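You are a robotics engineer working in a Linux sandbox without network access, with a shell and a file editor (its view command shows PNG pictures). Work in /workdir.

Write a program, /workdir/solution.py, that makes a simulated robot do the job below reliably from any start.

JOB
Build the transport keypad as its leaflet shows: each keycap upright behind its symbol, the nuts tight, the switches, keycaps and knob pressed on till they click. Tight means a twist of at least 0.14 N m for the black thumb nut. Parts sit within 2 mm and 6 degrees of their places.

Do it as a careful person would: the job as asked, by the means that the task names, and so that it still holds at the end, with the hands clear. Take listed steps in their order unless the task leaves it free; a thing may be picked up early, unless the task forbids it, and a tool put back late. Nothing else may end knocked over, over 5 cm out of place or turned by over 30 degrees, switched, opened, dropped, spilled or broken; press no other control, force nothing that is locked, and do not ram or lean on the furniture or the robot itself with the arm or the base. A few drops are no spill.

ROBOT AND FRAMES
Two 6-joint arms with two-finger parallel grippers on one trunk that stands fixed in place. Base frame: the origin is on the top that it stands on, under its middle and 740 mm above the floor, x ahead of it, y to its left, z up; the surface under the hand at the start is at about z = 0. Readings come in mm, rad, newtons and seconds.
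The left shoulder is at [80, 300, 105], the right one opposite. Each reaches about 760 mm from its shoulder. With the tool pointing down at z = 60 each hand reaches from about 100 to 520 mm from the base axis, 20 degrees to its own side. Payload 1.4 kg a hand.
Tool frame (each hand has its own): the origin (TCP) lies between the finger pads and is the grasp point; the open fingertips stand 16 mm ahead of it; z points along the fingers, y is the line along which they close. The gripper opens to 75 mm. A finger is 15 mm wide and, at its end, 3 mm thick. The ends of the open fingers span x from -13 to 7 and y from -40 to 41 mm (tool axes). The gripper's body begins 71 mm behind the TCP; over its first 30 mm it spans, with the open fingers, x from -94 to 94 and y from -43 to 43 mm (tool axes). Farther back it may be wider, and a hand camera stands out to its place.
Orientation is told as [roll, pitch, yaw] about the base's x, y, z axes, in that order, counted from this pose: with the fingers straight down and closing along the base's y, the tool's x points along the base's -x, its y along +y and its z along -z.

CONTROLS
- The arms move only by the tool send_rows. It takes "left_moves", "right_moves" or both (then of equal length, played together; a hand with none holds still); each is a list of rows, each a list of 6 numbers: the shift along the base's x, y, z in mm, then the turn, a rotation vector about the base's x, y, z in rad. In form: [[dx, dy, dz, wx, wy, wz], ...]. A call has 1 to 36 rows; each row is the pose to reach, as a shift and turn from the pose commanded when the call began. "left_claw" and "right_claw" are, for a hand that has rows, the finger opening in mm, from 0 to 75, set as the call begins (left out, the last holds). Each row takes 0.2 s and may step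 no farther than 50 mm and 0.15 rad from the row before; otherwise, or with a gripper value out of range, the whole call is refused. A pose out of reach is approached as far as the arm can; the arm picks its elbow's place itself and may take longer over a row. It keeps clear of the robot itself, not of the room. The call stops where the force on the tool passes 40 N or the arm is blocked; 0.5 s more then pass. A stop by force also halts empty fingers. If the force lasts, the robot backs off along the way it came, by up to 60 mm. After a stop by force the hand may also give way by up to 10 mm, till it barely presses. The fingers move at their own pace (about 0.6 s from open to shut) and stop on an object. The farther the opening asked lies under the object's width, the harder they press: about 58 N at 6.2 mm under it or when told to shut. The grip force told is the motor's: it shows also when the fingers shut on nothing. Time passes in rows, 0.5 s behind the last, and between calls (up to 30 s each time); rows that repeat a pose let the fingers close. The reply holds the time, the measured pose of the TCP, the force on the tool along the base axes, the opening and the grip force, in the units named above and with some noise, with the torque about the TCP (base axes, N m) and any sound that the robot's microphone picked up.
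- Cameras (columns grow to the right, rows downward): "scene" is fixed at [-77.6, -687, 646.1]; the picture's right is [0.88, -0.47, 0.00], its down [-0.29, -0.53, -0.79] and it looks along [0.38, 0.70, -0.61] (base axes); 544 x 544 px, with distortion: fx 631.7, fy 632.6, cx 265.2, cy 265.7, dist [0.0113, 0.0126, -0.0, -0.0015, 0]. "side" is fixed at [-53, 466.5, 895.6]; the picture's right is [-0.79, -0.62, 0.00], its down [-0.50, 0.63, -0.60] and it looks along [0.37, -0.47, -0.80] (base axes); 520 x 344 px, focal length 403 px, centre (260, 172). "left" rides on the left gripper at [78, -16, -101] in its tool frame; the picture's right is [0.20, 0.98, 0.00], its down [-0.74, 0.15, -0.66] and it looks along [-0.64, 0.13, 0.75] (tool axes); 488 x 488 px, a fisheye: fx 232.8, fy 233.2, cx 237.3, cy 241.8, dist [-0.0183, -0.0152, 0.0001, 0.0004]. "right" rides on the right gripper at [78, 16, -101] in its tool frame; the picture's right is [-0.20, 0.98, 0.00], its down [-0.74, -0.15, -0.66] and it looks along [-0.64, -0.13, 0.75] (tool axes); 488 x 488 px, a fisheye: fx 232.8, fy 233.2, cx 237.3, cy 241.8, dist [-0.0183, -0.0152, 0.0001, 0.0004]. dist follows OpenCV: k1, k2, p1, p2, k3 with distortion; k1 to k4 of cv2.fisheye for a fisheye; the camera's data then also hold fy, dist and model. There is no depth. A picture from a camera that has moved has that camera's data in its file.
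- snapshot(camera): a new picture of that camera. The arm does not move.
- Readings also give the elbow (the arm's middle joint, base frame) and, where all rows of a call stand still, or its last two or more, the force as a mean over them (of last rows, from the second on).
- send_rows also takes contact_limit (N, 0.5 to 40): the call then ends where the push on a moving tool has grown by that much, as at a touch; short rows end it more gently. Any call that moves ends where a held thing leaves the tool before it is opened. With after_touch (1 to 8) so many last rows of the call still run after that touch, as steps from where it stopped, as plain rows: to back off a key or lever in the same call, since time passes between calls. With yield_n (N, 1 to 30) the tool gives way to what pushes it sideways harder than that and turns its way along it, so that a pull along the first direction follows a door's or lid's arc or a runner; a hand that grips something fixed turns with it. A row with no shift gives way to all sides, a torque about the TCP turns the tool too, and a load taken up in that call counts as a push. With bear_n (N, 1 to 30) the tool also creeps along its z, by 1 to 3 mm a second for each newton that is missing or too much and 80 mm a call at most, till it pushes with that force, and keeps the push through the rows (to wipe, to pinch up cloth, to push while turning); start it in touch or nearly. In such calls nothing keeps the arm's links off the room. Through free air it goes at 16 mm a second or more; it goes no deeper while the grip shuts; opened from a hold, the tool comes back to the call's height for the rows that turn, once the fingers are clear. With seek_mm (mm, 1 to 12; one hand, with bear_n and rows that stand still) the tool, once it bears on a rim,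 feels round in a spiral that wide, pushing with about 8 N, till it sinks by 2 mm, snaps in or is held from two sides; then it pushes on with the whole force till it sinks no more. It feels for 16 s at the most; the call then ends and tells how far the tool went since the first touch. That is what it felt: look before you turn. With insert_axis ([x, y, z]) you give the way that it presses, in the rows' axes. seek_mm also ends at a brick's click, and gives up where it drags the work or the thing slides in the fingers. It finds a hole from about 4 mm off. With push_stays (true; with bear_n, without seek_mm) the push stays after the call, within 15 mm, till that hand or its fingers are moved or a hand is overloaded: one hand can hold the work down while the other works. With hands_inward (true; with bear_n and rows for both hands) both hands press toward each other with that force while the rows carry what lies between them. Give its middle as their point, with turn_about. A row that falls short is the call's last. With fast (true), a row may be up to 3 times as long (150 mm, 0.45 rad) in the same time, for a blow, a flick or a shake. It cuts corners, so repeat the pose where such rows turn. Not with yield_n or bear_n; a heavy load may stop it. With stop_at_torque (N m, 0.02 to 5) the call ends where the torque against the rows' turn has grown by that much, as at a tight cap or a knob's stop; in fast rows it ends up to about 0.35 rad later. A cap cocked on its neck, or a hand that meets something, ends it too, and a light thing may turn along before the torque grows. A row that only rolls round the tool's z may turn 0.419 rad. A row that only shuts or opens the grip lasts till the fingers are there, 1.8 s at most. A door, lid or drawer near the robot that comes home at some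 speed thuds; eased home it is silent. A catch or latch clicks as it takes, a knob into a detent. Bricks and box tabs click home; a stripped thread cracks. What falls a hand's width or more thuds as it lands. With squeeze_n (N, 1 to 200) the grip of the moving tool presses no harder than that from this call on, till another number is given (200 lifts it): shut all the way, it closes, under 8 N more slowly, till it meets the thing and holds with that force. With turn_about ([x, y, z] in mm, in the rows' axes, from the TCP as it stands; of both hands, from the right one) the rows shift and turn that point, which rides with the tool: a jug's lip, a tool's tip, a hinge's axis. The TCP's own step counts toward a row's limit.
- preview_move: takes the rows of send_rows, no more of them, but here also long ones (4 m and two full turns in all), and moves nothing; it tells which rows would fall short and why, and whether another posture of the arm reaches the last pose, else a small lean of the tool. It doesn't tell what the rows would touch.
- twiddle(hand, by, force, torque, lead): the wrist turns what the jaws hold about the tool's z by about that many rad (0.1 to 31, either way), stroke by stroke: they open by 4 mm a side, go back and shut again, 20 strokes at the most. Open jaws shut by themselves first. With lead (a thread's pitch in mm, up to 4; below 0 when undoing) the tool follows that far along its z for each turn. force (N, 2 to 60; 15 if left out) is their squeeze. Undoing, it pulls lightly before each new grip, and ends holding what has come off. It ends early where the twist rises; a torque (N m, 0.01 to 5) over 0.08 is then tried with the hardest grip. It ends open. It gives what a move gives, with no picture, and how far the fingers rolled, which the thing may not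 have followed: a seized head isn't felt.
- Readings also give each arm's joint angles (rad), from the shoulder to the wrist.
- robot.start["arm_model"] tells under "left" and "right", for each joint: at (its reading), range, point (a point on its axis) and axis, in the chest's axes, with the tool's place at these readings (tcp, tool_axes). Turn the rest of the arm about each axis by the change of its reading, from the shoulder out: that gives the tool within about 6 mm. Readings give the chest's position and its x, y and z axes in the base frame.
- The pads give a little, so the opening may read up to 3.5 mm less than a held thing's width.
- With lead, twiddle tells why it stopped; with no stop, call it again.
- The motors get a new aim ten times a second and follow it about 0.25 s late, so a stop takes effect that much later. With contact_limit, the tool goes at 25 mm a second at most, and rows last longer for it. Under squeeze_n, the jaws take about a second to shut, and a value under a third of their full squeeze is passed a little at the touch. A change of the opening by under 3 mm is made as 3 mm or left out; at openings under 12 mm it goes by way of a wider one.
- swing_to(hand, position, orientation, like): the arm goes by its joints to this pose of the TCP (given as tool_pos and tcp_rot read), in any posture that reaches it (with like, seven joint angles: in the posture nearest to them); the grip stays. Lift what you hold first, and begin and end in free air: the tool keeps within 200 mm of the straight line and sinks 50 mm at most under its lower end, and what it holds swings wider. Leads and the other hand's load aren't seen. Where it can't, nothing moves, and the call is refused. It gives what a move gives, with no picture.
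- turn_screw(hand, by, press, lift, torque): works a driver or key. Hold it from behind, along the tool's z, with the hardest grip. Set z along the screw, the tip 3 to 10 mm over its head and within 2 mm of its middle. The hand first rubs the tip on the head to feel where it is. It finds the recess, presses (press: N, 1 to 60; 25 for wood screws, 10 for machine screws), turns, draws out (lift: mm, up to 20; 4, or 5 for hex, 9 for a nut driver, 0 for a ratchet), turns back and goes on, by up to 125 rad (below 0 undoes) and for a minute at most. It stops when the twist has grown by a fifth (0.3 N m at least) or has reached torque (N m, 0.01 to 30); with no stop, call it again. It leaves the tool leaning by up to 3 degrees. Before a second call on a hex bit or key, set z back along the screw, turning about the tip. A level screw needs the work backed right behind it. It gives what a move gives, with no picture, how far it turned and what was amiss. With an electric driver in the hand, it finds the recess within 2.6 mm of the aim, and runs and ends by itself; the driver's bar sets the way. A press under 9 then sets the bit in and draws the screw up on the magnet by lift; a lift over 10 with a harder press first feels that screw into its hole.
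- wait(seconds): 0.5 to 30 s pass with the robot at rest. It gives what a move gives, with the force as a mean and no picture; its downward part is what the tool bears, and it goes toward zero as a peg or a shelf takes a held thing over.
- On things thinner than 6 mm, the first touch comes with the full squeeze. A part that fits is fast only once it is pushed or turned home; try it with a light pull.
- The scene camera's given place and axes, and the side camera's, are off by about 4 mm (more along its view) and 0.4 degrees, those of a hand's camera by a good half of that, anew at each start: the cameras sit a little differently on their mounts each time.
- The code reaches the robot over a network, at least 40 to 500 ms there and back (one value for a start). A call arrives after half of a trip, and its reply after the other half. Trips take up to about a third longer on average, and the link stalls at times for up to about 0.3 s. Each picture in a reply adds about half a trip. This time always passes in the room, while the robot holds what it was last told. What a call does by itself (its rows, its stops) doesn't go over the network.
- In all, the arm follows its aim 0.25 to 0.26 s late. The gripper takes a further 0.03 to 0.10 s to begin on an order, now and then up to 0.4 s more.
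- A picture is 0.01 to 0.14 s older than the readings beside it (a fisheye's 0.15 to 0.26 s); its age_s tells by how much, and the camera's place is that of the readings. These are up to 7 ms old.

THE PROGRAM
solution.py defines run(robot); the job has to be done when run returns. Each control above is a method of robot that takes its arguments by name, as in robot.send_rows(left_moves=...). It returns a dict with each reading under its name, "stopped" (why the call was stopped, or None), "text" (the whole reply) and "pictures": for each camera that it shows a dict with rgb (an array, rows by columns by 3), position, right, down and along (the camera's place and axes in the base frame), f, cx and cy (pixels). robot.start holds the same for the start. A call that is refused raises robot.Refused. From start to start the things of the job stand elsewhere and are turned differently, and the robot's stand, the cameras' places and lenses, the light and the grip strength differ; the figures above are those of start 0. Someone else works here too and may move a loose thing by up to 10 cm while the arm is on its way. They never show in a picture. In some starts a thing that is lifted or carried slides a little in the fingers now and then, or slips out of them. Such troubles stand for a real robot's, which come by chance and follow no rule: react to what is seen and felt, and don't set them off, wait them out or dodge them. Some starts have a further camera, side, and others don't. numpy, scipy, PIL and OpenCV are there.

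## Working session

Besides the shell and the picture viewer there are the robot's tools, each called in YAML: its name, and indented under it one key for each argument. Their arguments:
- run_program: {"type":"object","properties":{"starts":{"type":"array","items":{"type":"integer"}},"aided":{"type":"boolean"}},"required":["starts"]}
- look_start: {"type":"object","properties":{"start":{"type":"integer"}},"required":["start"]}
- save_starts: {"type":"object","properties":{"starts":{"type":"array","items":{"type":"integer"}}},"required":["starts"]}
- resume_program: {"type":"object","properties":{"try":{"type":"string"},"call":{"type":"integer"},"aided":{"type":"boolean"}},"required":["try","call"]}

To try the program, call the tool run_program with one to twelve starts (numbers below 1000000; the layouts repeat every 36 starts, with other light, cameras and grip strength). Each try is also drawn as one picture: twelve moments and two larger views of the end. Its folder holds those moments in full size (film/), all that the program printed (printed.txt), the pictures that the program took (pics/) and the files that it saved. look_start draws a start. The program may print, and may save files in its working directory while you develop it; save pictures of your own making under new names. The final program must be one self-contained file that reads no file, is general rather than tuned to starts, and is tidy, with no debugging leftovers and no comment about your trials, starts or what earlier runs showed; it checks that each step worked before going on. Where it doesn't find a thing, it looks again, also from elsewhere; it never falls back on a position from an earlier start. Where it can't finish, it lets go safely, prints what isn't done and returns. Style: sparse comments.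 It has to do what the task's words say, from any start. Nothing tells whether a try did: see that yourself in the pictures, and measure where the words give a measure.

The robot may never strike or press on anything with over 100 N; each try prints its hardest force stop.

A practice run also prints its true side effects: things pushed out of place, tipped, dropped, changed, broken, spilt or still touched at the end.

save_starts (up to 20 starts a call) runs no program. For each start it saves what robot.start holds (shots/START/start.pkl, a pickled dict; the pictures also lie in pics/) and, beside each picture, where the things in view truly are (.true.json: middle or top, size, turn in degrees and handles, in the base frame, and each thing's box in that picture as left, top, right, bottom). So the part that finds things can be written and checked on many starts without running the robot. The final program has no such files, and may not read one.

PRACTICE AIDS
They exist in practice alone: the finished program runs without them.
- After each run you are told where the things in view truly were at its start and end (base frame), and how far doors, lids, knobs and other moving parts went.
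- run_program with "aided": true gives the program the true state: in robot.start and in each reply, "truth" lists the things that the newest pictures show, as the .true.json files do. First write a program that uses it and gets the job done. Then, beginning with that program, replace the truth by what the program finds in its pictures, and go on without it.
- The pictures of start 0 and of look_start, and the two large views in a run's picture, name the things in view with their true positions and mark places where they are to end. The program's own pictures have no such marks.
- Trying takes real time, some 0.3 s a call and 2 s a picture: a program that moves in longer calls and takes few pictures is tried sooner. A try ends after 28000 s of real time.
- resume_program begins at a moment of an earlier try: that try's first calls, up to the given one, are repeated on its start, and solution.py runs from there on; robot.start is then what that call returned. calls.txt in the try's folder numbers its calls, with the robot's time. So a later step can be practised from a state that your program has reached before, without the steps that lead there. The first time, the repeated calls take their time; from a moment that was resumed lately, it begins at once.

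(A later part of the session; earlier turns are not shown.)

```bash
cd /workdir && cat src/c_cam.py src/d_parts.py
```

```text
# ---------------------------------------------------------------- cameras and shapes

class Picture:
    def __init__(self, data):
        self.rgb = np.asarray(data['rgb'])[..., :3].astype(np.float32)
        self.f = np.array([data['f'], data.get('fy', data['f'])])
        self.c = np.array([data['cx'], data['cy']])
        self.model, self.k = data.get('model'), data.get('dist')
        u, _, vt = np.linalg.svd(np.array([data['right'], data['down'], data['along']]).T)
        self.T = se3(u @ vt, data['position'])

    def pixel(self, P):
        P = np.asarray(P, float)
        if self.model == 'fisheye':
            r = np.hypot(P[..., 0], P[..., 1]) + 1e-9
            t = np.arctan2(r, P[..., 2])
            return P[..., :2] * (t * self.bulge(t) / r)[..., None] * self.f + self.c
        m = P[..., :2] / np.maximum(P[..., 2:], 1e-3)
        if self.model:
            k1, k2, p1, p2, k3 = self.k
            x, y = m[..., 0], m[..., 1]
            s = np.minimum(x * x + y * y, 2)
            g = 1 + s * (k1 + s * (k2 + s * k3))
            m = np.stack([x * g + 2 * p1 * x * y + p2 * (s + 2 * x * x),
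                          y * g + p1 * (s + 2 * y * y) + 2 * p2 * x * y], -1)
        return m * self.f + self.c

    def bulge(self, t):
        s, k = np.minimum(t * t, 2.5), self.k
        return 1 + s * (k[0] + s * (k[1] + s * (k[2] + s * k[3])))

    def ray(self, uv):
        m = (np.asarray(uv, float) - self.c) / self.f
        if self.model != 'fisheye':
            v = np.concatenate([m, np.ones_like(m[..., :1])], -1)
            for _ in range(3):
                v[..., :2] += (uv - self.pixel(v)) / self.f
            return unit(v)
        t = d = norm(m) + 1e-9
        for _ in range(6):
            t = d / self.bulge(t)
        return np.concatenate([m * (np.sin(t) / d)[..., None], np.cos(t)[..., None]], -1)

    def inside(self, uv, margin=3):
        h, w = self.rgb.shape[:2]
        ok = (uv > margin).all(-1) & (uv < np.array([w, h]) - 1 - margin).all(-1)
        if self.model == 'fisheye':
            ok &= norm(uv - self.c) < RIM - margin
        return ok

    @cached_property
    def gradient(self):
        soft = cv2.GaussianBlur(self.rgb, (0, 0), 0.7)
        level = cv2.GaussianBlur(self.rgb, (0, 0), 4) + 30
        return [cv2.Sobel(soft, -1, 1 - a, a, scale=1 / 8) / level for a in (0, 1)]

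    def sample(self, uv, image=None):
        uv = np.ascontiguousarray(uv, np.float32)
        return cv2.remap(self.rgb if image is None else image, uv[..., 0], uv[..., 1], cv2.INTER_LINEAR)


RIM = 244
ANY = (np.nan,) * 3
HIDDEN = (-1., -1., -1.)


def rect(w, d, x=0., y=0., cut=0.):
    a, b = w / 2, d / 2
    if not cut:
        return np.array([(a, -b), (a, b), (-a, b), (-a, -b)]) + (x, y)
    return np.array([(a - cut, -b), (a, cut - b), (a, b - cut), (a - cut, b),
                     (cut - a, b), (-a, b - cut), (-a, cut - b), (cut - a, -b)]) + (x, y)


def disc(d, x=0., y=0., n=16):
    a = np.arange(n) * 2 * np.pi / n
    return np.stack([np.cos(a), np.sin(a)], 1) * d / (1 + np.cos(np.pi / n)) + (x, y)


class Solid:
    """A convex body through stacked outlines [(outline, z), ...]."""

    def __init__(self, colour, *rings, side=None, crease=False, weight=1.):
        V = np.array([np.c_[o, np.broadcast_to(z, len(o))] for o, z in rings], float)
        m, n = V.shape[:2]
        nxt, i = np.roll(V, -1, 1), np.arange(n)
        N = unit(np.cross(nxt[:-1] + nxt[1:] - V[:-1] - V[1:], V[1:] + nxt[1:] - V[:-1] - nxt[:-1])).reshape(-1, 3)
        self.N = np.vstack([N, (0, 0, -1), (0, 0, 1)])
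        self.d = (self.N @ V.reshape(-1, 3).T).max(1)
        band = [np.full(n, len(N))] + [k * n + i for k in range(m - 1)] + [np.full(n, len(N) + 1)]
        self.A = np.vstack([V.reshape(-1, 3), V[:-1].reshape(-1, 3)])
        self.B = np.vstack([nxt.reshape(-1, 3), V[1:].reshape(-1, 3)])
        self.F = np.vstack([np.c_[band[k], band[k + 1]] for k in range(m)]
                           + [np.c_[np.roll(b, 1), b] for b in band[1:-1]])
        self.crease = crease & (self.F[:, 1] == len(N) + 1)
        up = np.clip(self.N[:, 2:], 0, 1)
        self.colours = np.array(colour) * (1 if colour is HIDDEN else 0.5 + 0.5 * up) * np.ones_like(up)
        if side is not None:
            self.colours[:-1] = side
        self.centre = V.reshape(-1, 3).mean(0)
        self.radius = norm(V - self.centre).max() + 1e-3
        self.weight = weight


def prism(colour, outline, z0, z1, **kw):
    return Solid(colour, (outline, z0), (outline, z1), **kw)


def decal(colour, outline, z, **kw):
    return prism(colour, outline, z, z + 0.03, side=colour, **kw)


def cast(scene, rays, ground=ANY):
    """Distance, colour and scene index of what each camera ray meets first."""
    far = np.full(len(rays), np.inf)
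    colour = np.tile(np.array(ground, float), (len(rays), 1))
    owner = np.full(len(rays), -1)
    for index, (shape, T) in enumerate(scene):
        eye, D = inv(T)[:3, 3], rays @ T[:3, :3]
        for s in shape:
            c = s.centre - eye
            k = np.nonzero(c @ c - np.maximum(D @ c, 0) ** 2 < s.radius ** 2)[0]
            if not len(k):
                continue
            slope = D[k] @ s.N.T
            t = (s.d - s.N @ eye) / np.where(abs(slope) < 1e-9, 1e-9, slope)
            enter = np.where(slope <= -1e-9, t, -np.inf)
            face, t0 = enter.argmax(1), enter.max(1)
            hit = (t0 <= np.where(slope > -1e-9, t, np.inf).min(1)) & (t0 > 0) & (t0 < far[k])
            k = k[hit]
            far[k], colour[k], owner[k] = t0[hit], s.colours[face[hit]], index
    return far, colour, owner


def contour(pic, shape, T, others=(), ground=ANY, step=2.5):
    """Visible edge points of a shape: place, picture normal, expected colour step, weight."""
    eye = inv(T)[:3, 3]
    A, B, W, ids = [], [], [], []
    for n, s in enumerate(shape):
        front = (s.N @ eye > s.d)[s.F]
        k = np.nonzero((front[:, 0] != front[:, 1]) | (s.crease & front[:, 1]))[0] if s.weight else []
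        A.append(s.A[k]), B.append(s.B[k]), W.append(np.full(len(k), s.weight)), ids.append(np.c_[[n] * len(k), k])
    A, B, W, ids = np.vstack(A), np.vstack(B), np.concatenate(W), np.vstack(ids)
    length = np.minimum(norm(pic.pixel(apply(T, A)) - pic.pixel(apply(T, B))), 500)
    count = np.where(length > 0.7, np.maximum(np.round(length / step), 1), 0).astype(int)
    e = np.repeat(np.arange(len(A)), count)
    t = (np.arange(len(e)) - np.repeat(np.cumsum(count) - count, count) + 0.5) / count[e]
    P = A[e] + (B - A)[e] * t[:, None]
    Pc = apply(T, P)
    uv = pic.pixel(Pc)
    along = unit(pic.pixel(apply(T, P + 0.1 * unit(B - A)[e])) - uv)
    normal = along[:, ::-1] * (1, -1)
    k = np.nonzero(pic.inside(uv) & (Pc[:, 2] > 0))[0]
    rays = np.vstack([unit(Pc[k]), pic.ray(uv[k] + 0.8 * normal[k]), pic.ray(uv[k] - 0.8 * normal[k])])
    far, colour, _ = cast([(shape, T), *others], rays, ground)
    colour = colour.reshape(3, -1, 3)
    jump = np.log((colour[1] + 20) / (colour[2] + 20))
    seen = (far[:len(k)] > norm(Pc[k]) - 0.5) & ~(colour[1:, :, 0] < 0).any(0) & ~(norm(jump) < 0.15)
    jump = unit(jump - 0.5 * jump.mean(1, keepdims=True))
    k = k[seen]
    weight = (W * np.minimum(length / np.maximum(count, 1) / step, 1))[e]
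    pic.ids = np.c_[ids[e], t][k]
    return P[k], normal[k], jump[seen], weight[k]


def find_edges(pic, uv, normal, jump, reach):
    """Offset along each normal to the best matching edge, and that edge's strength."""
    s = np.arange(-reach - 1.5, reach + 1.51, 0.5)
    line = uv[:, None] + normal[:, None] * s[:, None]
    along = (normal[:, ::-1] * (1, -1))[:, None]
    profile = (pic.sample(line) + pic.sample(line + 0.8 * along) + pic.sample(line - 0.8 * along)) / 3
    profile /= profile.mean(1, keepdims=True) + 30
    g = profile[:, 4:] - profile[:, :-4] + 0.6 * (profile[:, 3:-1] - profile[:, 1:-3])
    s = s[2:-2]
    g = np.where(np.isnan(jump[:, :1]), norm(g), np.einsum('nsc,nc->ns', g, jump))
    peak = (g[:, 1:-1] >= g[:, :-2]) & (g[:, 1:-1] > g[:, 2:]) & pic.inside(line[:, 3:-3], 2)
    merit = np.where(peak, np.sqrt(np.clip(g[:, 1:-1], 0, 1)) * np.exp(-0.7 * (s[1:-1] / reach) ** 2), 0)
    j, i = merit.argmax(1) + 1, np.arange(len(uv))
    a, b, c = g[i, j - 1], g[i, j], g[i, j + 1]
    offset = s[j] + 0.25 * np.clip((a - c) / np.minimum(a - 2 * b + c, -1e-6), -1, 1)
    return offset, np.where(merit.max(1) > 0, b, 0)


def search(pic, shape, T, span, others=(), ground=ANY, grain=1.3):
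    """Slides a shape by up to span in its own plane; gives the best match of its edges and the pose there."""
    P, normal, jump, w = contour(pic, shape, T, others, ground)
    if len(P) < 10:
        return 0., T
    k = slice(None, None, len(P) // 120 + 1)
    P, normal, jump, w = P[k], normal[k], jump[k], w[k]
    uv = pic.pixel(apply(T, P))
    slope = np.stack([pic.pixel(apply(T, P + a)) - uv for a in np.eye(3)[:2]])
    steps = np.minimum(np.ceil(span * np.median(norm(slope), 1) / grain), 25).astype(int)
    grid = np.stack(np.meshgrid(*[np.linspace(-span, span, 2 * n + 1) for n in steps]), -1).reshape(-1, 2)
    U = uv + np.tensordot(grid, slope, 1)
    g = sum(pic.sample(U, pic.gradient[a]) * normal[:, a, None].astype(np.float32) for a in (0, 1))
    match, unknown = np.einsum('mnc,nc->mn', g, jump.astype(np.float32)), np.isnan(jump[:, 0])
    match[:, unknown] = 0.7 * norm(g[:, unknown])
    score = np.tanh(match / 0.05) @ w / w.sum() * (1 - 0.08 * (norm(grid) / span) ** 2)
    return score.max(), T @ at(*grid[score.argmax()])


class Fit:
    """Pose T of a shape in a camera's frame, pulled onto the picture's edges.

    slack is the prior spread of the pose about its first guess, in the shape's axes, as six sigmas or a covariance."""

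    def __init__(self, pic, shape, T, slack, others=(), ground=ANY, reach=(6, 3, 2), start=None):
        prior = np.linalg.inv(covariance(slack))
        self.T, self.score, self.count = T if start is None else start, 0., 0.
        for r in reach:
            P, normal, jump, w = contour(pic, shape, self.T, others, ground)
            if len(P) < 6:
                self.score = self.count = 0.
                return
            uv = pic.pixel(apply(self.T, P))
            offset, strength = find_edges(pic, uv, normal, jump, r)
            goal = (uv * normal).sum(1) + offset
            trust = w * np.clip((strength - 0.06) / 0.25, 0, 1)
            for scale in np.geomspace(r, max(r / 4, 0.5), 4):
                Pc = apply(self.T, P)
                uv = pic.pixel(Pc)
                miss = goal - (uv * normal).sum(1)
                G = np.stack([((pic.pixel(Pc + 0.01 * a) - uv) * normal).sum(1) / 0.01 for a in self.T[:3, :3].T], 1)
                J = np.c_[G, np.cross(P, G)]
                k = trust / (1 + (miss / scale) ** 2) ** 2 / 0.6 ** 2
                self.info = J.T @ (J * k[:, None])
                move = np.linalg.solve(self.info + prior, J.T @ (k * miss) - prior @ untwist(inv(T) @ self.T))
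                self.T = self.T @ twist(move)
        self.pull = (self.info + prior) @ untwist(inv(T) @ self.T)
        self.count = (trust * np.exp(-0.5 * (miss / 0.8) ** 2)).sum()
        self.score = self.count / w.sum()
        self.detail = P, normal, goal, trust, miss, pic.ids



# ---------------------------------------------------------------- the parts

TABLE, WOOD, NAVY, GREEN = (130, 122, 115), (185, 142, 88), (40, 62, 95), (48, 78, 50)
BLACK, METAL = (32, 30, 28), (150, 147, 145)
BRASS, INK, CHALK, RED = (140, 95, 25), (45, 40, 36), (230, 215, 195), (180, 48, 40)
TIP = 16.
KEYS = [-87 + 23 * i for i in range(7)]
STUDS, ENCODER = (-115, 115), 83
BASE_TOP, BOSS_TOP, BOARD_TOP, PLATE_TOP, STUD_TOP = 13, 20.6, 22.3, 27.6, 40
BOARD, SPACER, PLATE, TRAY_TOP, RAIL_TOP = 1.6, 3.7, 1.6, 8, 18


def arrow(back, tip, half=4.65):
    return np.array([(back, half), (back, -half), (tip, 0)])[::1 if tip > back else -1]


CAPS = {'grey': ((125, 120, 115), INK, [rect(1.8, 8.1, -3.55), arrow(4.35, -2.2, 4.1)]),
        'blue': ((48, 85, 145), CHALK, [arrow(5.4, 0.3), arrow(0.15, -5.2)]),
        'green': ((55, 132, 62), CHALK, [arrow(-3.8, 5.3, 4.4)]),
        'white': ((215, 205, 190), INK, [rect(7.85, 7.85)]),
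        'red': ((170, 45, 36), CHALK, [disc(9.15)]),
        'yellow': ((200, 150, 35), INK, [arrow(-5.4, -0.3), arrow(-0.15, 5.2)]),
        'purple': ((108, 48, 122), CHALK, [rect(3, 8.6, -2.45), rect(3, 8.6, 2.45)])}


def fingers(width, grow=0.):
    """The gripper in tool axes; grown, it only hides what lies behind it."""
    colour = HIDDEN if grow else (45, 40, 36)
    shape = [prism(HIDDEN, rect(110, 200, -41), -120, -66, weight=0)]
    for side in (1, -1):
        rings = []
        for x0, x1, y0, y1, z in ((-5.3, 6.6, -0.35, 2.35, 14.1), (-28.3, 6.7, 0.3, 6.9, -12.4), (-62, 7.2, 3, 24.6, -56.4)):
            o = rect(x1 - x0 + 2 * grow, y1 - y0 + 2 * grow, (x0 + x1) / 2, (y0 + y1 + width) / 2)
            rings.append((o if side > 0 else (o * (1, -1))[::-1], z + grow))
        shape += [Solid(colour, rings[1], rings[0]), Solid(colour, rings[2], rings[1])]
    return shape


def base_shape():
    wide, narrow = rect(260.5, 74, cut=1.6), rect(257.3, 70.8, cut=1.6)
    shape = [Solid(NAVY, (narrow, 3), (wide, 4.6), (wide, 11.4), (narrow, BASE_TOP))]
    shape += [prism(BLACK, rect(8, 36, x), BASE_TOP, 20) for x in (-60, 0, 60)]
    for x in STUDS:
        shape += [prism(BRASS, disc(18, x), BASE_TOP, BOSS_TOP, side=(25, 22, 12), crease=True),
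                  Solid(ANY, (disc(4.4, x, n=8), BOSS_TOP), (disc(4.4, x, n=8), 39), (disc(2.8, x, n=8), STUD_TOP), weight=0.3)]
    return shape + [decal(cap[0], rect(16, 8.6, x, -30.2), BASE_TOP) for x, cap in zip(KEYS, CAPS.values())]


def board_shape():
    shape = [prism(GREEN, rect(256, 50), -BOARD, 0)]
    shape += [prism(BRASS, disc(6.5, x, y, 8), 0, SPACER, side=(22, 24, 10), crease=True)
              for x in (-115, -52.5, 16.5, 115) for y in (-14, 14)]
    shape += [decal(ANY, disc(6, x, n=12), 0) for x in STUDS] + [decal((25, 35, 28), disc(3.2, x, n=8), 0) for x in KEYS]
    return shape + [prism((120, 115, 110), rect(12, 12, ENCODER), 0, 2.8, side=(20, 30, 20), crease=True),
                    prism(ANY, disc(6, ENCODER, n=8), 2.8, 17, weight=0.3)]


def plate_shape(below=(105, 80, 50)):
    holes = [rect(14, 14, x) for x in KEYS] + [disc(5.5, x, n=12) for x in STUDS] + [disc(8, ENCODER, n=12)]
    return [prism(METAL, rect(256, 50), -PLATE, 0)] + [decal(below, hole, 0) for hole in holes]


def tray_shape(rails):
    shape = [prism(WOOD, rect(308, 268), 0, TRAY_TOP, side=(135, 102, 62))]
    return shape + [prism(WOOD, rect(146, 8, 74, y), TRAY_TOP, RAIL_TOP, crease=True, weight=0.3) for y in rails]


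def nut_shape():
    return [prism(BLACK, disc(14.2), 0, 4.5), prism(BLACK, disc(20.6), 4.5, 12.1), decal((8, 8, 8), disc(5.2, n=8), 12.1)]


def switch_shape():
    return [prism(BLACK, rect(13.4, 13.4), 0, 3.6, weight=0.3), prism((60, 52, 42), rect(15.8, 15.8), 3.6, 5.3, weight=0.5),
            prism((205, 200, 190), rect(13.6, 13.6), 5.3, 10.1, side=(160, 152, 140), crease=True),
            prism(RED, rect(5.85, 5.85), 10.1, 11.5), prism(RED, rect(3, 3), 11.5, 14.3, weight=0.3)]


def cap_shape(colour, ink, symbol):
    return [Solid(colour, (rect(17.6, 17.6, cut=0.5), 0), (rect(14.75, 14.75, cut=0.5), 10), crease=True)] + [decal(ink, o, 10.4) for o in symbol]


def knob_shape():
    return [prism(ANY, disc(30, n=24), 0, 15.7, weight=0), decal((145, 143, 145), disc(30.2, n=24), 15.8)]
```

```bash
cd /workdir && cat src/e_map.py src/f_arm.py
```

```text
# ---------------------------------------------------------------- what is known

class Belief:
    """One Kalman filter over the arms' errors and the poses of all things."""

    def __init__(self):
        self.P, self.members = np.zeros((0, 0)), []

    def join(self, member, size):
        n = len(self.P)
        self.P = np.pad(self.P, (0, size))
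        self.members.append(member)
        return slice(n, n + size)

    def reset(self, slot, spread):
        self.P[slot], self.P[:, slot] = 0, 0
        self.loosen(slot, spread)

    def loosen(self, slot, spread):
        self.P[slot, slot] += covariance(spread)

    def update(self, H, info, pull):
        PH = self.P @ H.T
        K = PH @ np.linalg.inv(np.eye(len(H)) + info @ H @ PH)
        self.P -= K @ info @ PH.T
        self.P = (self.P + self.P.T) / 2
        change = K @ pull
        for member in self.members:
            member.shift(change[member.slot])


def covariance(spread):
    spread = np.asarray(spread, float)
    return np.diag(spread ** 2) if spread.ndim == 1 else spread


class Thing:
    """A body whose pose T is kept relative to its parent: the table, a hand or another thing."""

    def __init__(self, belief, kind, shape, turns=1):
        self.belief, self.kind, self.shape, self.turns = belief, kind, shape, turns
        corners = np.vstack([s.A for s in shape])
        self.size, self.bottom = np.ptp(corners, axis=0), corners[:, 2].min()
        self.large = self.size[0] > 100
        self.parent, self.T, self.last, self.slot = None, None, None, belief.join(self, 6)

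    def put(self, T, spread, parent=None):
        self.T, self.parent = T, parent
        self.belief.reset(self.slot, spread)

    def lose(self):
        self.last, self.T, self.parent = self.pose[:3, 3], None, None

    def loosen(self, spread):
        self.belief.loosen(self.slot, spread)

    def shift(self, change):
        if self.T is not None:
            self.T = self.T @ twist(change)

    @property
    def pose(self):
        return self.parent.pose @ self.T if self.parent else self.T

    def jacobian(self):
        J = carry(self.T) @ self.parent.jacobian() if self.parent else np.zeros((6, len(self.belief.P)))
        J[:, self.slot] += np.eye(6)
        return J


class Hand:
    """Where a hand and its camera truly are, given the readings.

    The errors are: foot pose, joint offsets, backlash, sag, a local remainder and the camera's mount."""

    SPREAD = np.array([[2, 2, 3, .02, .02, .001], [.03] * 6, [.003] * 6, [.012] * 6,
                       [.3, .3, .3, .003, .003, .003], [2, 2, 3, .006, .006, .006]])

    def __init__(self, belief, name, start):
        self.belief, self.name, self.slot = belief, name, belief.join(self, 36)
        belief.reset(self.slot, self.SPREAD.ravel())
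        self.errors, self.play = np.zeros((6, 6)), np.zeros(6)
        self.read = self.reading(start)
        self.q, self.width = inverse(name, self.read), start[name + '_width']
        self.mount = se3((inv(self.read) @ Picture(start['pictures'][name]).T)[:3, :3], (78, 16 if name == 'right' else -16, -101))

    def reading(self, reply):
        return se3(Rotation.from_euler('xyz', reply[self.name + '_tcp_rot']).as_matrix() @ DOWN, reply[self.name + '_tool_pos'])

    def shift(self, change):
        self.errors += change.reshape(6, 6)

    def follow(self, read):
        """Take a new reading: the backlash follows the joints and the local remainder fades."""
        q = inverse(self.name, read)
        self.play = np.clip(self.play + (q - self.q) / 0.003, -1, 1)
        fresh = 1 - np.exp(-abs(q - self.q).max() / 0.15)
        keep, P = np.sqrt(1 - fresh), self.belief.P
        local = slice(self.slot.start + 24, self.slot.start + 30)
        self.errors[4] *= keep
        P[local] *= keep
        P[:, local] *= keep
        self.belief.loosen(self.slot, (self.SPREAD * np.array([[.01], [.01], [.01], [.01], [1], [0]])).ravel() * np.sqrt(fresh))
        self.read, self.q = read, q

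    def chain(self, q):
        foot = at(*FEET[self.name]) @ twist(self.errors[0])
        frames = forward(foot, q)
        load = (frames[5][:3, 3] + frames[6][:3, 3]) / 2
        moment = np.array([np.cross(load - F[:3, 3], (0, 0, -1)) @ F[:3, a] / 300 for F, a in zip(frames, AXES)])
        frames = forward(foot, q + self.errors[1] + self.errors[2] * self.play + self.errors[3] * moment)
        return foot, frames, moment, frames[6] @ twist(self.errors[4])

    @property
    def pose(self):
        return self.chain(self.q)[-1]

    @property
    def lens(self):
        return self.mount @ twist(self.errors[5])

    def jacobian(self):
        foot, frames, moment, T = self.chain(self.q)
        joints = np.stack([carry(inv(F) @ T)[:, 3 + a] for F, a in zip(frames, AXES)], 1)
        J = np.zeros((6, len(self.belief.P)))
        J[:, self.slot][:, :30] = np.hstack([carry(inv(foot) @ T), joints, joints * self.play, joints * moment, np.eye(6)])
        return J

    def camera_jacobian(self):
        J = carry(self.lens) @ self.jacobian()
        J[:, self.slot][:, 30:] += np.eye(6)
        return J

    def room(self, T):
        """How far the joints are from their limits at true tool poses, in rad."""
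        foot = at(*FEET[self.name])
        q = inverse(self.name, foot @ inv(foot @ twist(self.errors[0])) @ T) - self.errors[1]
        return np.minimum(q - LOW, HIGH - q).min(-1)

    def as_read(self, goal):
        """The reading at which the hand is truly at goal."""
        read = goal
        for _ in range(3):
            read = read @ inv(self.chain(inverse(self.name, read))[-1]) @ goal
        return read


# ---------------------------------------------------------------- moving an arm

def stance(hand, T):
    """A tool pose as swing, reach and height of the wrist, and the wrist's three angles."""
    C, q = apply(T, WRIST) - FEET[hand], inverse(hand, T)
    return np.array([q[0], np.hypot(C[0], C[1]), C[2], q[1] + q[2] + q[3] - np.pi, q[4], q[5]])


def from_stance(hand, s):
    R = rz(s[0]) @ ry(s[3]) @ rx(s[4]) @ rz(s[5]) @ DOWN
    return se3(R, FEET[hand] + rz(s[0]) @ (s[1], 0, s[2]) - R @ WRIST)


def drawn_in(hand, s):
    """The pose of a stance, drawn toward the arm's foot as far as its reach requires."""
    s = s.copy()
    for _ in range(100):
        T = from_stance(hand, s)
        q = inverse(hand, T)
        if q[3] < HIGH[3] and q[2] > LOW[2]:
            break
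        s[1] -= 2
    return T


def sweep(hand, start, end, step=32.):
    """Poses that lead round the arm's foot from start to end."""
    a, b = stance(hand, start), stance(hand, end)
    fine = [drawn_in(hand, a + (b - a) * t) for t in np.linspace(0, 1, 9)]
    moves = np.array([untwist(inv(A) @ B) for A, B in zip(fine, fine[1:])])
    n = int(8 * max(norm(moves[:, :3]).max() / step, norm(moves[:, 3:]).max() / 0.13) + 0.999)
    marks = np.r_[(np.arange(n) + 0.5) / n, 1] if n > 1 else [1]
    return [drawn_in(hand, a + (b - a) * t) for t in marks]


def through(hand, marks, step):
    legs = [sweep(hand, A, B, step) for A, B in zip(marks, marks[1:]) if abs(A - B).max() > 0.01]
    return sum(legs, []) or marks[-1:]


class Setback(Exception):
    """A step went wrong and may be tried again."""


class Stuck(Exception):
    """The job can't go on."""


class Arm(Hand):
    def __init__(self, robot, belief, name):
        super().__init__(belief, name, robot.start)
        self.robot, self.aim, self.reply = robot, self.read, robot.start
        self.held, self.grasp, self.cast = None, 0., np.zeros(3)

    def take(self, reply):
        self.reply, self.width = reply, reply[self.name + '_width']
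        self.follow(self.reading(reply))
        return reply

    def send(self, path, claw=None, **options):
        """Run poses given as readings. The robot counts from its own aim, which is tracked here."""
        if claw is not None:
            options[self.name + '_claw'] = float(claw)
        for k in range(0, len(path), 36):
            part = path[k:k + 36]
            rows = [np.r_[T[:3, 3] - self.aim[:3, 3], rotvec(T[:3, :3] @ self.aim[:3, :3].T)].tolist() for T in part]
            reply = self.take(self.robot.send_rows(**{self.name + '_moves': rows}, **options))
            done = not reply['stopped'] and 'out of reach' not in reply['text']
            self.aim = part[-1] if done else self.read
            if self.held and self.width < self.grasp - 5:
                lost, self.held = self.held, None
                lost.lose()
                raise Setback(f'the {lost.kind} slipped out')
            if not done:
                return False
        return True

    def hold(self, part, T, spread):
        self.held, self.grasp = part, self.width
        part.put(T, spread, self)

    def press(self, *goals, step=32., hold=1, **options):
        """Go through true poses; the last may lie beyond what the tool touches."""
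        path = through(self.name, [self.aim, *map(self.as_read, goals)], step)
        return self.send(path + path[-1:] * hold, **options)

    def move(self, *goals, **options):
        done = self.press(*goals, **options)
        self.trim()
        return done

    def trim(self):
        """In free air, learn how far the arm rests off its aim."""
        self.aim = self.aim @ twist(0.5 * untwist(inv(self.aim) @ self.read))

    def steer(self, goal, gain=(0.9, 0.9, 0.9), **options):
        """A step to goal that makes up for where the arm rests. No gain in height keeps up a push."""
        lag = rotvec(self.read[:3, :3] @ self.aim[:3, :3].T)
        self.aim = se3(turn(0.7 * lag) @ self.aim[:3, :3], self.aim[:3, 3] + (self.read - self.aim)[:3, 3] * gain)
        return self.press(goal, **{'hold': 0, **options})

    def miss(self, goal, span=0.):
        """How far the tool is off goal: across, at up to span from it, and in height."""
        d = (self.pose - goal)[:3, 3]
        return norm(d[:2]) + span * abs(rotvec(self.pose[:3, :3] @ goal[:3, :3].T)[2]), d[2]

    def settle(self, goal, across=0.5, height=1., span=0., tries=6):
        for _ in range(tries):
            miss = self.miss(goal, span)
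            if miss[0] < across and abs(miss[1]) < height:
                break
            self.steer(goal)

    def lower(self, goal, start, across=0.5, span=0.):
        """Feel down from start over goal till something bears the tool; gives its height over goal."""
        self.settle(up(goal, start), across, 1.5, span)
        z = self.miss(goal)[1]
        while self.miss(goal)[1] - z < 8 and z > -14:
            z -= 2.5 if z > start - 9 else 5
            self.steer(up(goal, z), (0.9, 0.9, 0))
        return self.miss(goal)[1]

    def push(self, forces):
        """Push down harder and harder till a click is heard, then ease off."""
        for force in forces:
            rest = self.read
            self.send(sweep(self.name, self.aim, loaded(self.name, rest, force), 10) + [loaded(self.name, rest, force)])
            if self.reply.get('heard') or self.reply['stopped']:
                break
        clicked = bool(self.reply.get('heard'))
        self.send(sweep(self.name, self.aim, self.read, 15))
        return clicked

    def stay(self, rows=2, **options):
        return self.send([self.aim] * rows, **options)

    def picture(self):
        return Picture(self.robot.snapshot(camera=self.name)['pictures'][self.name])
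```

```bash
cd /workdir && cat src/g_see.py src/h_plan.py
```

```text
# ---------------------------------------------------------------- measuring

FLOOR = (.12, .12, .12, .002, .002, .002)
LYING = (10, 10, .1, .001, .001, .15)
NUDGED, SHOVED = (2, 2, 0, 0, 0, .05), (.4, .4, 0, 0, 0, .004)
LARGE = {'base': (BASE_TOP, LYING), 'board': (18, (10, 10, 8, .2, .12, .1)), 'plate': (RAIL_TOP + PLATE, (10, 10, .3, .004, .004, .1))}
NEAR = 240


def tint(rgb):
    light = np.log(np.maximum(rgb, 0) + 10.)
    return light - light.mean(-1, keepdims=True)


def material(tints):
    return norm(tints[..., None, :] - tint(np.array([TABLE, WOOD, NAVY, GREEN]))).argmin(-1)


def colour_cast(pic):
    """How a camera tints the grey table top."""
    rgb = pic.rgb[20:240:3, 60:-60:3].reshape(-1, 3)
    tints, cast = tint(rgb[rgb.min(1) > 50]) - tint(TABLE), np.zeros(3)
    for radius in (0.2, 0.15, 0.1):
        cast = np.median(np.vstack([tints[norm(tints - cast) < radius], cast]), 0)
    return cast


class View:
    """One picture of a hand's camera, against which things are measured."""

    def __init__(self, arm, things, pic=None):
        self.arm, self.things, self.pic = arm, things, pic or arm.picture()

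    @property
    def camera(self):
        return self.arm.pose @ self.arm.lens

    def scene(self, *without):
        to_camera = inv(self.camera)
        return [(fingers(self.arm.width, 1.2), inv(self.arm.lens))] + [
            (t.shape, to_camera @ t.pose) for t in self.things if t.T is not None and t not in without]

    def accept(self, H, fit):
        blunt = inv(np.eye(6) + fit.info @ covariance(FLOOR))
        self.arm.belief.update(H, blunt @ fit.info, blunt @ fit.pull)

    def fit_fingers(self):
        Z, P = inv(self.arm.lens), self.arm.belief.P
        H = np.zeros((6, len(P)))
        H[:, self.arm.slot][:, 30:] = -carry(Z)
        fit = Fit(self.pic, fingers(self.arm.width), Z, H @ P @ H.T + covariance(FLOOR), ground=(150, 130, 100), reach=(8, 4, 2))
        if fit.score > 0.5:
            self.accept(H, fit)

    def fit(self, thing):
        Z = inv(self.camera) @ thing.pose
        H = thing.jacobian() - carry(Z) @ self.arm.camera_jacobian()
        S = H @ self.arm.belief.P @ H.T + covariance(FLOOR)
        doubt, others = np.sqrt(np.diag(S)) * np.repeat([1, thing.size[0] / 2], 3), self.scene(thing)
        start = search(self.pic, thing.shape, Z, np.clip(3 * doubt[:2].max(), 4, 16), others, TABLE)[1]
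        tries = [(start, (3, 2, 2))]
        if thing.large and doubt.max() > 1.5:
            tries += [(T, (12, 8, 5, 3, 2)) for T in (start, Z)]
        fit = max((Fit(self.pic, thing.shape, Z, S, others, TABLE, reach, T) for T, reach in tries), key=lambda f: f.count)
        step = untwist(inv(Z) @ fit.T)
        fit.surprise = step @ np.linalg.solve(S, step)
        return H, fit

    def see(self, thing, least=0.5):
        """Measure a thing at about the place where it is expected."""
        H, fit = self.fit(thing)
        if fit.score > least and fit.surprise > 30:
            thing.loosen(NUDGED)
            H, fit = self.fit(thing)
        if fit.score <= least or fit.count < 12 or fit.surprise > 60:
            return False
        self.accept(H, fit)
        return True

    def covers(self, thing):
        """Whether enough of a thing shows near by to judge it."""
        x, y = np.meshgrid(*[np.linspace(-0.4, 0.4, 5) * side for side in thing.size[:2]])
        P = apply(inv(self.camera) @ thing.pose, np.stack([x, y, 0 * x + 8 * (not thing.large)], -1).reshape(-1, 3))
        hidden = cast(self.scene(thing), unit(P))[0] < norm(P) - 15
        shows = self.pic.inside(self.pic.pixel(P), 10) & ~hidden & (norm(P) < NEAR + 110 * thing.large)
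        return shows.mean() > (0.5 if thing.large else 0.9)

    def trial(self, thing, T, spread):
        """How a loose thing would fit if it lay near T; what is believed stays as it is."""
        belief = thing.belief
        kept = thing.T, belief.P.copy()
        thing.put(T, spread)
        fit = self.fit(thing)[1]
        thing.T, belief.P = kept
        return fit

    def rivals(self, thing, T):
        """Poses in which a large thing looks much as it does at T."""
        shifts = (0, 23, -23, 46, -46) if thing.kind in ('plate', 'board') else (0,)
        return [T @ at(x, yaw=yaw) for x in shifts for yaw in (0, np.pi)[:1 + (thing.kind in LARGE)]]

    def confirm(self, part):
        """See a loose part, making sure of its kind and of which way round it lies; it is lost if it isn't there."""
        if part.large:
            poses, spread = self.rivals(part, part.T), LARGE[part.kind][1]
            merits = np.array([self.trial(part, T, np.array(spread) / 3).count for T in poses])
            merits[0] *= 1.02
        else:
            turns, spread = at(yaw=np.arange(max(4 // part.turns, 1)) * np.pi / 2), LYING
            fitted = self.camera @ self.trial(part, part.T, (2, 2, .5, .01, .01, .1)).T
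            poses, merits = part.T @ turns, -np.array([self.unlike(part, T) for T in fitted @ turns])
            note('unlike', part.kind, -merits)
        if merits.argmax():
            part.put(poses[merits.argmax()], spread)
        if (part.large or merits.max() > -0.5) and self.see(part):
            return True
        part.lose()
        return False

    def overhead(self, z, grain, far):
        """The picture laid onto a level plane: places, colours, and colours and heights as expected."""
        C, steps = self.camera, np.arange(-far, far, grain)
        P = np.stack(np.broadcast_arrays(C[0, 3] + steps, C[1, 3] + steps[:, None], z), -1)
        rays = unit(apply(inv(C), P))
        uv = self.pic.pixel(rays)
        depth, expected = np.full(P.shape[:2], np.inf), np.full(P.shape, -1.)
        k = self.pic.inside(uv) & (norm(P - C[:3, 3]) < np.hypot(far, C[2, 3]))
        depth[k], expected[k], _ = cast(self.scene(), rays[k], TABLE)
        height = np.maximum(C[2, 3] + (rays @ C[2, :3]) * depth, 0)
        return P, self.pic.sample(uv), expected, np.where(expected[..., 0] < 0, np.inf, height)

    def find_large(self, thing, z, spread, within=np.inf):
        """Look for a thing's rectangle where its colour shows unexplained."""
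        P, rgb, expected, height = self.overhead(z, 4, 480)
        own = material(tint(thing.shape[0].colours[-1]))
        evidence = np.where(material(tint(rgb) - self.arm.cast) == own, material(tint(expected)) != own, -1.) * (height < z + 2)
        steps = np.arange(-10 - thing.size[0] // 6, 11 + thing.size[0] // 6) * 4
        best = 0.4, None
        for yaw in np.arange(-90, 90, 3) * DEG:
            edge = (abs(np.stack(np.meshgrid(steps, steps), -1) @ rz(yaw)[:2, :2]) - thing.size[:2] / 2).max(-1)
            inner, outer = edge < 0, (edge > 4) & (edge < 16)
            match = cv2.filter2D(evidence, -1, (inner / inner.sum() - outer / outer.sum()) / 2, borderType=cv2.BORDER_CONSTANT)
            if match.max() > best[0] and abs(yaw) < within:
                best = match.max(), at(*P.reshape(-1, 3)[match.argmax(), :2], z * (z > BASE_TOP), yaw)
        if best[1] is None:
            return
        thing.put(max(self.rivals(thing, best[1]), key=lambda T: self.trial(thing, T, spread).count), spread)
        if not self.see(thing, 0.55):
            thing.T = None

    def spots(self):
        """Places, best first, where something small shows that is not known."""
        P, rgb, _, height = self.overhead(16, 2, 220)
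        light = np.log(rgb + 10.) - np.log(cv2.medianBlur(rgb.astype(np.uint8), 25) + 10.)
        odd = norm(light - 0.7 * light.mean(-1, keepdims=True)) * ~ndimage.binary_dilation(height > TRAY_TOP + 1, iterations=2)
        odd = ndimage.gaussian_filter(np.minimum(odd, 0.35), 2.5)
        peaks = (odd == ndimage.maximum_filter(odd, 11)) & (odd > 0.1) & (norm(P - self.camera[:3, 3]) < NEAR)
        return P[peaks][np.argsort(-odd[peaks])]

    def unlike(self, thing, T, blur=0.):
        """How far the picture's colours lie from those of a small thing at T."""
        Z, steps = inv(self.camera) @ T, np.linspace(-7, 7, 19)
        rays = unit(apply(Z, np.stack(np.broadcast_arrays(steps, steps[:, None], min(thing.size[2], 15) - 1), -1)))
        _, colour, owner = cast([(thing.shape, Z), (fingers(self.arm.width, 1.2), inv(self.arm.lens))], rays.reshape(-1, 3))
        k = ((owner == 0) & ~np.isnan(colour[:, 0])).reshape(rays.shape[:2])
        if k.mean() < 0.6:
            return np.inf
        sharp = norm(Z[:3, 3]) / 200
        soft = lambda rgb, sigma: ndimage.gaussian_filter(np.where(k[..., None], rgb, 0), (sigma, sigma, 0))[k] / \
            ndimage.gaussian_filter(k * 1., sigma)[k, None]
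        seen, meant = soft(self.pic.sample(self.pic.pixel(rays)), blur), soft(colour.reshape(rays.shape), np.hypot(sharp, blur))
        light = np.log((seen + 20).mean(1) / (meant + 20).mean(1))
        hue = norm(tint(seen) - self.arm.cast - tint(meant)).mean()
        return hue + 0.5 * light.std() + 0.2 * max(abs(light.mean()) - 0.3, 0)

    def find_small(self, parts, wanted, ground):
        """Try each kind of part on every unexplained spot."""
        kinds = {part.kind: part for part in parts}.values()
        for x, y, _ in self.spots()[:14]:
            if all(part.T is not None for part in wanted):
                break
            T, guesses, others = at(x, y, ground(x, y)), [], self.scene()
            rough = [self.unlike(part, T, 6) for part in kinds]
            for part in (p for p, o in zip(kinds, rough) if o < min(min(rough) + 0.15, 0.5)):
                yaws = np.arange(0, np.pi / 2 - 0.01, np.pi / 8)[:1 if part.turns > 4 else 4]
                Z = max((search(self.pic, part.shape, Z, 6, others, TABLE) for Z in inv(self.camera) @ T @ at(yaw=yaws)), key=lambda m: m[0])[1]
                fit = Fit(self.pic, part.shape, Z, (3, 3, 1, .01, .01, .2), others, TABLE, (3, 2, 2))
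                for pose in self.camera @ fit.T @ at(yaw=np.arange(max(4 // part.turns, 1)) * np.pi / 2):
                    guesses.append((0.3 * fit.score - self.unlike(part, pose), part.kind, at(*pose[:2, 3], T[2, 3], yaw_of(pose))))
            merit, kind, T = max(guesses, key=lambda g: g[0], default=(-1, None, None))
            missing = [part for part in wanted if part.kind == kind and part.T is None]
            note('spot', round(x), round(y), kind, merit)
            if missing and merit > -0.2:
                missing[0].put(T, LYING)
                if not self.see(missing[0]):
                    missing[0].T = None

# ---------------------------------------------------------------- planning

HULL = np.array([(x, y, z) for x in (-94, 0, 100) for y in (-45, 45) for z in (-71, -115)], float)
HOVER, RISE, RELAY, SPARE = 47, 22, 1.5, 14


def finger_points(width, margin=2.):
    levels = (TIP, -6, 3), (8, -11, 4), (0, -18, 5.5), (-12, -29, 7), (-34, -45, 16)
    return np.array([(x, side * (width / 2 + y), z) for z, back, thick in levels for side in (1, -1)
                     for x in np.linspace(back - margin, 7 + margin, 5) for y in (0, thick + margin)])


def footprint(thing, margin, step=12):
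    """Points all over a thing's underside."""
    x, y = (np.linspace(-half, half, int(2 * half / step) + 2) for half in thing.size[:2] / 2 + margin)
    return np.stack(np.broadcast_arrays(x, y[:, None], thing.bottom), -1).reshape(-1, 3)


def cross_grips(width, tips):
    return [(down(z=tips + TIP, yaw=k * np.pi / 2), width, 0) for k in range(4)]


def edge_grips(depths, pitches):
    return [(se3(ry(pitch * DEG), (x, 0, -depth)) @ down(z=TIP, yaw=yaw), 50, (x / 70) ** 2 + (pitch / 20) ** 2 + cost)
            for x in range(-90, 91, 15) for yaw in (0, np.pi) for pitch in pitches for depth, cost in depths]


class Part(Thing):
    """A thing that is handled.

    ways are (tool pose in its axes, width there, cost). It belongs at seat on home, which it first meets entry higher."""

    def __init__(self, belief, kind, shape, ways, squeeze, turns=1, home=None, seat=None, entry=0.):
        super().__init__(belief, kind, shape, turns)
        poses, self.widths, self.costs = map(np.array, zip(*ways[:max(len(ways) // turns, 1)]))
        self.spins = at(yaw=np.arange(turns) * 2 * np.pi / turns)
        self.grips = self.spins[:, None] @ poses
        self.squeeze, self.home, self.seat, self.entry = squeeze, home, seat, entry
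        self.done = False

    @property
    def nominal(self):
        return self.home.nominal @ self.seat if self.home else np.eye(4)

    @property
    def hover(self):
        return HOVER - self.nominal[2, 3] - self.bottom


class Bench:
    """The work place: what lies where, what the hands reach and how a part can get to its seat."""

    def __init__(self, robot):
        belief = Belief()
        self.arms = [Arm(robot, belief, name) for name in FEET]
        self.trays = [Thing(belief, 'rack', tray_shape((-70, 70))), Thing(belief, 'tray', tray_shape(()))]
        ribs = [(T, (36, 8)[k % 2], 0.5 * (k % 2)) for k, (T, _, _) in enumerate(cross_grips(0, BASE_TOP + 1))]
        spacers = [(down(x, 0, 0.5 + TIP, yaw), 34.5, 2 + (x / 50) ** 2) for x in (-52.5, 16.5) for yaw in (0, np.pi)]
        self.base = base = Part(belief, 'base', base_shape(), ribs, 60)
        self.board = Part(belief, 'board', board_shape(), edge_grips(((4.6, 0), (3.2, 0.5)), (-24, -12, 0, 12, 24)) + spacers, 30,
                          1, base, at(z=BOARD_TOP), STUD_TOP - BOSS_TOP)
        self.plate = plate = Part(belief, 'plate', plate_shape(), edge_grips(((4, 0),), (0,)), 30,
                                  1, base, at(z=PLATE_TOP), STUD_TOP - PLATE_TOP + PLATE)
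        self.nuts = [Part(belief, 'nut', nut_shape(), cross_grips(20.6, 5.5), 20, 24, base, at(x, 0, PLATE_TOP), STUD_TOP - PLATE_TOP)
                     for x in STUDS]
        self.switches = [Part(belief, 'switch', switch_shape(), cross_grips(13.2, 6.3), 40, 4, plate, at(x, 0, -4.1), 4.1) for x in KEYS]
        self.caps = [Part(belief, name, cap_shape(*look), cross_grips(16.5, 3), 30, {'white': 4, 'red': 4, 'purple': 2}.get(name, 1),
                          plate, at(x, 0, 5.5), 5) for x, (name, look) in zip(KEYS, CAPS.items())]
        self.knob = Part(belief, 'knob', knob_shape(), cross_grips(31, 6), 40, 24, self.board, at(ENCODER, 0, 7), 12)
        self.small = [*self.nuts, *self.switches, *self.caps, self.knob]
        self.parts = [self.board, plate, *self.small]
        self.things = [*self.trays, base, *self.parts]

    def gap(self, P, *without):
        """How far sets of points stay off the table and the things, up to 20; nothing may pass under a thing."""
        least = np.minimum(P[..., 2], 20)
        for thing in self.things:
            if thing.T is None or thing in without:
                continue
            Q = apply(inv(thing.pose), P)
            near = (abs(Q[..., :2]) < thing.size[:2] / 2 + 20).all(-1)
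            Q, apart = Q[near], least[near]
            for s in thing.shape:
                if np.ptp(s.A[:, 2]) > 0.1:
                    apart = np.minimum(apart, (Q @ s.N.T - s.d)[:, s.N[:, 2] > -0.5].max(-1))
            least[near] = apart
        return least.min(-1)

    def inset(self, x, y):
        """How far places lie inside the nearer tray's edge."""
        P = np.stack(np.broadcast_arrays(x, y, 0.), -1)
        return np.max([(t.size[:2] / 2 - abs(apply(inv(t.T), P)[..., :2])).min(-1) if t.T is not None else P[..., 2] - 99
                       for t in self.trays], 0)

    def ground(self, x, y):
        return TRAY_TOP * (self.inset(x, y) > 0)

    def clearance(self, arm, T):
        """How far the gripper's body and the wrist stay off the mast, the other arm, the sides and the leaflet."""
        wrist = apply(T, WRIST)
        motor = wrist + 100 * unit((wrist - FEET[arm.name]) * (1, 1, 0))
        x, y, z = np.moveaxis(np.concatenate([apply(T, HULL), motor[..., None, :]], -2), -1, 0)
        left, right = (t.T[:2, 3] for t in self.trays)
        middle = (left + right) / 2
        leaflet = np.maximum(middle[0] + 172 + 0.3 * z - x, abs(y - middle[1]) - 260)
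        return np.min([np.hypot(x, y) - 45, y * np.sign(FEET[arm.name][1]) + 230, left[1] + 280 - y, y - right[1] + 300, leaflet], 0).min(-1)

    def strain(self, arm, T, rise=0.):
        """The cost of working at tool poses; infinite where they are out of reach or too near the surroundings."""
        room, cost = np.minimum(arm.room(T), arm.room(up(T, rise))), np.full(T.shape[:-2], np.inf)
        clear = self.clearance(arm, T[room > 0])
        cost[room > 0] = np.where(clear > 0, np.exp(-room[room > 0] / 0.1) + np.exp(-abs(clear) / 15), np.inf)
        return cost

    def picking(self, arm, part):
        """The cost of each grip on a part where it lies."""
        T = part.pose @ part.grips
        points = np.array([np.vstack([finger_points(w), finger_points(w + SPARE)]) for w in part.widths])
        gap = self.gap(apply(T, points), part, *self.parts[:(part is not self.base) * (2 - part.large)])
        return self.strain(arm, T, RISE) + part.costs + np.where(gap > -0.3, np.exp(-abs(gap) / 0.7), np.inf)

    def placing(self, arm, part, poses, ways=slice(None)):
        """The cost of each grip on a part that stands loose at poses."""
        return self.strain(arm, poses[..., None, None, :, :] @ part.grips[:, ways], RISE)

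    def seating(self, arm, part, bases, ways=slice(None)):
        """The cost of each grip on a part at its seat. Keys leave room for fingers only across the base; nuts need a stroke."""
        grips = part.nominal @ part.grips[:, ways]
        usable = (abs(grips[..., 1, 1]) > 0.7) | (part.kind == 'nut')
        cost = np.full(bases.shape[:-2] + usable.shape, np.inf)
        cost[..., usable] = self.strain(arm, bases[..., None, :, :] @ grips[usable], part.hover)
        if part.kind == 'nut':
            cost = np.mean([np.roll(cost, k, -2) for k in range(-3, 4)], 0) + np.isinf(cost).mean(-2, keepdims=True) * 3 - 1
        return cost

    def transfer(self, part, putting, poses):
        """The least cost of taking a part straight to each of poses."""
        best = np.full(poses.shape[:-2], np.inf)
        for arm in self.arms:
            cost = self.picking(arm, part).min(0)
            ways = np.argsort(cost)[:min(np.isfinite(cost).sum(), 24)]
            if len(ways):
                best = np.minimum(best, (putting(arm, part, poses, ways).min(-2) + cost[ways]).min(-1))
        return best

    def best_grip(self, part, putting, pose):
        """Cost, arm and grip for taking a part straight to pose."""
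        costs = np.array([self.picking(arm, part) + putting(arm, part, pose).min(0) for arm in self.arms])
        side, spin, way = np.unravel_index(costs.argmin(), costs.shape)
        return costs.min(), self.arms[side], (spin, way)

    def base_place(self):
        """Where on the table the base serves best, all parts considered, or None."""
        poses = at(*np.meshgrid(np.arange(130, 400, 15), np.arange(-240, 241, 15), np.arange(0, 360, 10) * DEG, indexing='ij')[:2], 0,
                   np.arange(0, 360, 10) * DEG).reshape(-1, 4, 4)
        points = footprint(self.base, 10, 30)
        points = points[abs(points[:, :2] / points[-1, :2]).max(1) > 0.99]
        poses = poses[norm(apply(poses, points)[..., :2]).min(-1) > 60]
        poses = poses[self.gap(apply(poses, points), self.base) > 0]
        total = self.transfer(self.base, self.placing, poses)
        for part in self.parts:
            poses, total = poses[np.isfinite(total)], total[np.isfinite(total)]
            cost = self.transfer(part, self.seating, poses) if part.T is not None else np.inf
            if not part.large or part.T is None:
                cost = np.minimum(cost, RELAY + np.min([self.seating(arm, part, poses).min((-1, -2)) for arm in self.arms], 0))
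            total = total + cost * (3 if part.large else 1)
        return poses[total.argmin()] if np.isfinite(total).any() else None

    def stopover(self, part):
        """A free place to which a hand can take a small part and from which a hand can seat it, or None."""
        x, y = (a.ravel() for a in np.meshgrid(np.arange(120., 480, 20), np.arange(-500., 501, 20)))
        places = at(x, y, self.ground(x, y))[abs(self.inset(x, y)) > 15]
        places = places[self.gap(apply(up(places, 1), footprint(part, 24)), part) > 0.5]
        poses = (places[:, None] @ at(yaw=np.arange(0, 2 * np.pi / part.turns - 0.01, np.pi / 6))).reshape(-1, 4, 4)
        onward = [(self.placing(arm, part, poses).min(-2) + self.seating(arm, part, self.base.pose).min(0)).min(-1) for arm in self.arms]
        cost = self.transfer(part, self.placing, poses) + np.min(onward, 0) + norm(poses[:, :2, 3] - part.pose[:2, 3]) / 1000
        return poses[cost.argmin()] if np.isfinite(cost).any() else None

    def vantage(self, arm, point, roll):
        """A tool pose from which the hand's camera has a near view of a point, and its cost."""
        swing = np.arctan2(*(point - FEET[arm.name])[1::-1])
        options = [(pitch, turned, far) for pitch in (0, 0.2, 0.4, 0.6) for turned in np.arange(-1.5, 1.6, 0.3) for far in (75, 100, 130, 170)]
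        T = np.array([se3(rz(swing) @ ry(-pitch) @ rz(turned) @ DOWN, point) @ at(-25, 0, -far) for pitch, turned, far in options])
        pitch, turned, far = np.transpose(options)
        cost = self.strain(arm, T) + pitch + 0.5 * (turned - roll) ** 2 + far / 50
        cost[self.gap(apply(T, finger_points(75))) < 15] = np.inf
        return cost.min(), T[cost.argmin()]

    def route(self, arm, goal):
        """Readings that lead up, across and down to goal, as low and direct as keeps clear of everything."""
        points, ends = finger_points(arm.width + SPARE), (arm.pose, goal)
        if arm.held:
            points = np.vstack([points, apply(arm.held.T, footprint(arm.held, 2))])
        readings, options = (arm.aim, arm.as_read(goal)), []
        for height, radius in itertools.product((30, 42, 54, 70, 85), (500, 330, 280, 230)):
            above = [stance(arm.name, up(read, max(height - apply(T, points)[:, 2].min(), 0))) for read, T in zip(readings, ends)]
            inward = [np.where(np.arange(6) == 1, np.minimum(s, radius), s) for s in above]
            marks = [drawn_in(arm.name, s) for s in (above[0], *inward, above[1])]
            T = np.array([arm.chain(inverse(arm.name, read))[-1] for read in through(arm.name, marks, 12)])
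            margin = min(self.gap(apply(T, points), arm.held).min() - 11, self.clearance(arm, T).min() + 3)
            options.append((margin, marks))
            if margin > 0:
                break
        return through(arm.name, [readings[0], *max(options, key=lambda o: o[0])[1], readings[1]], 20 if arm.held and arm.held.large else 32)
```

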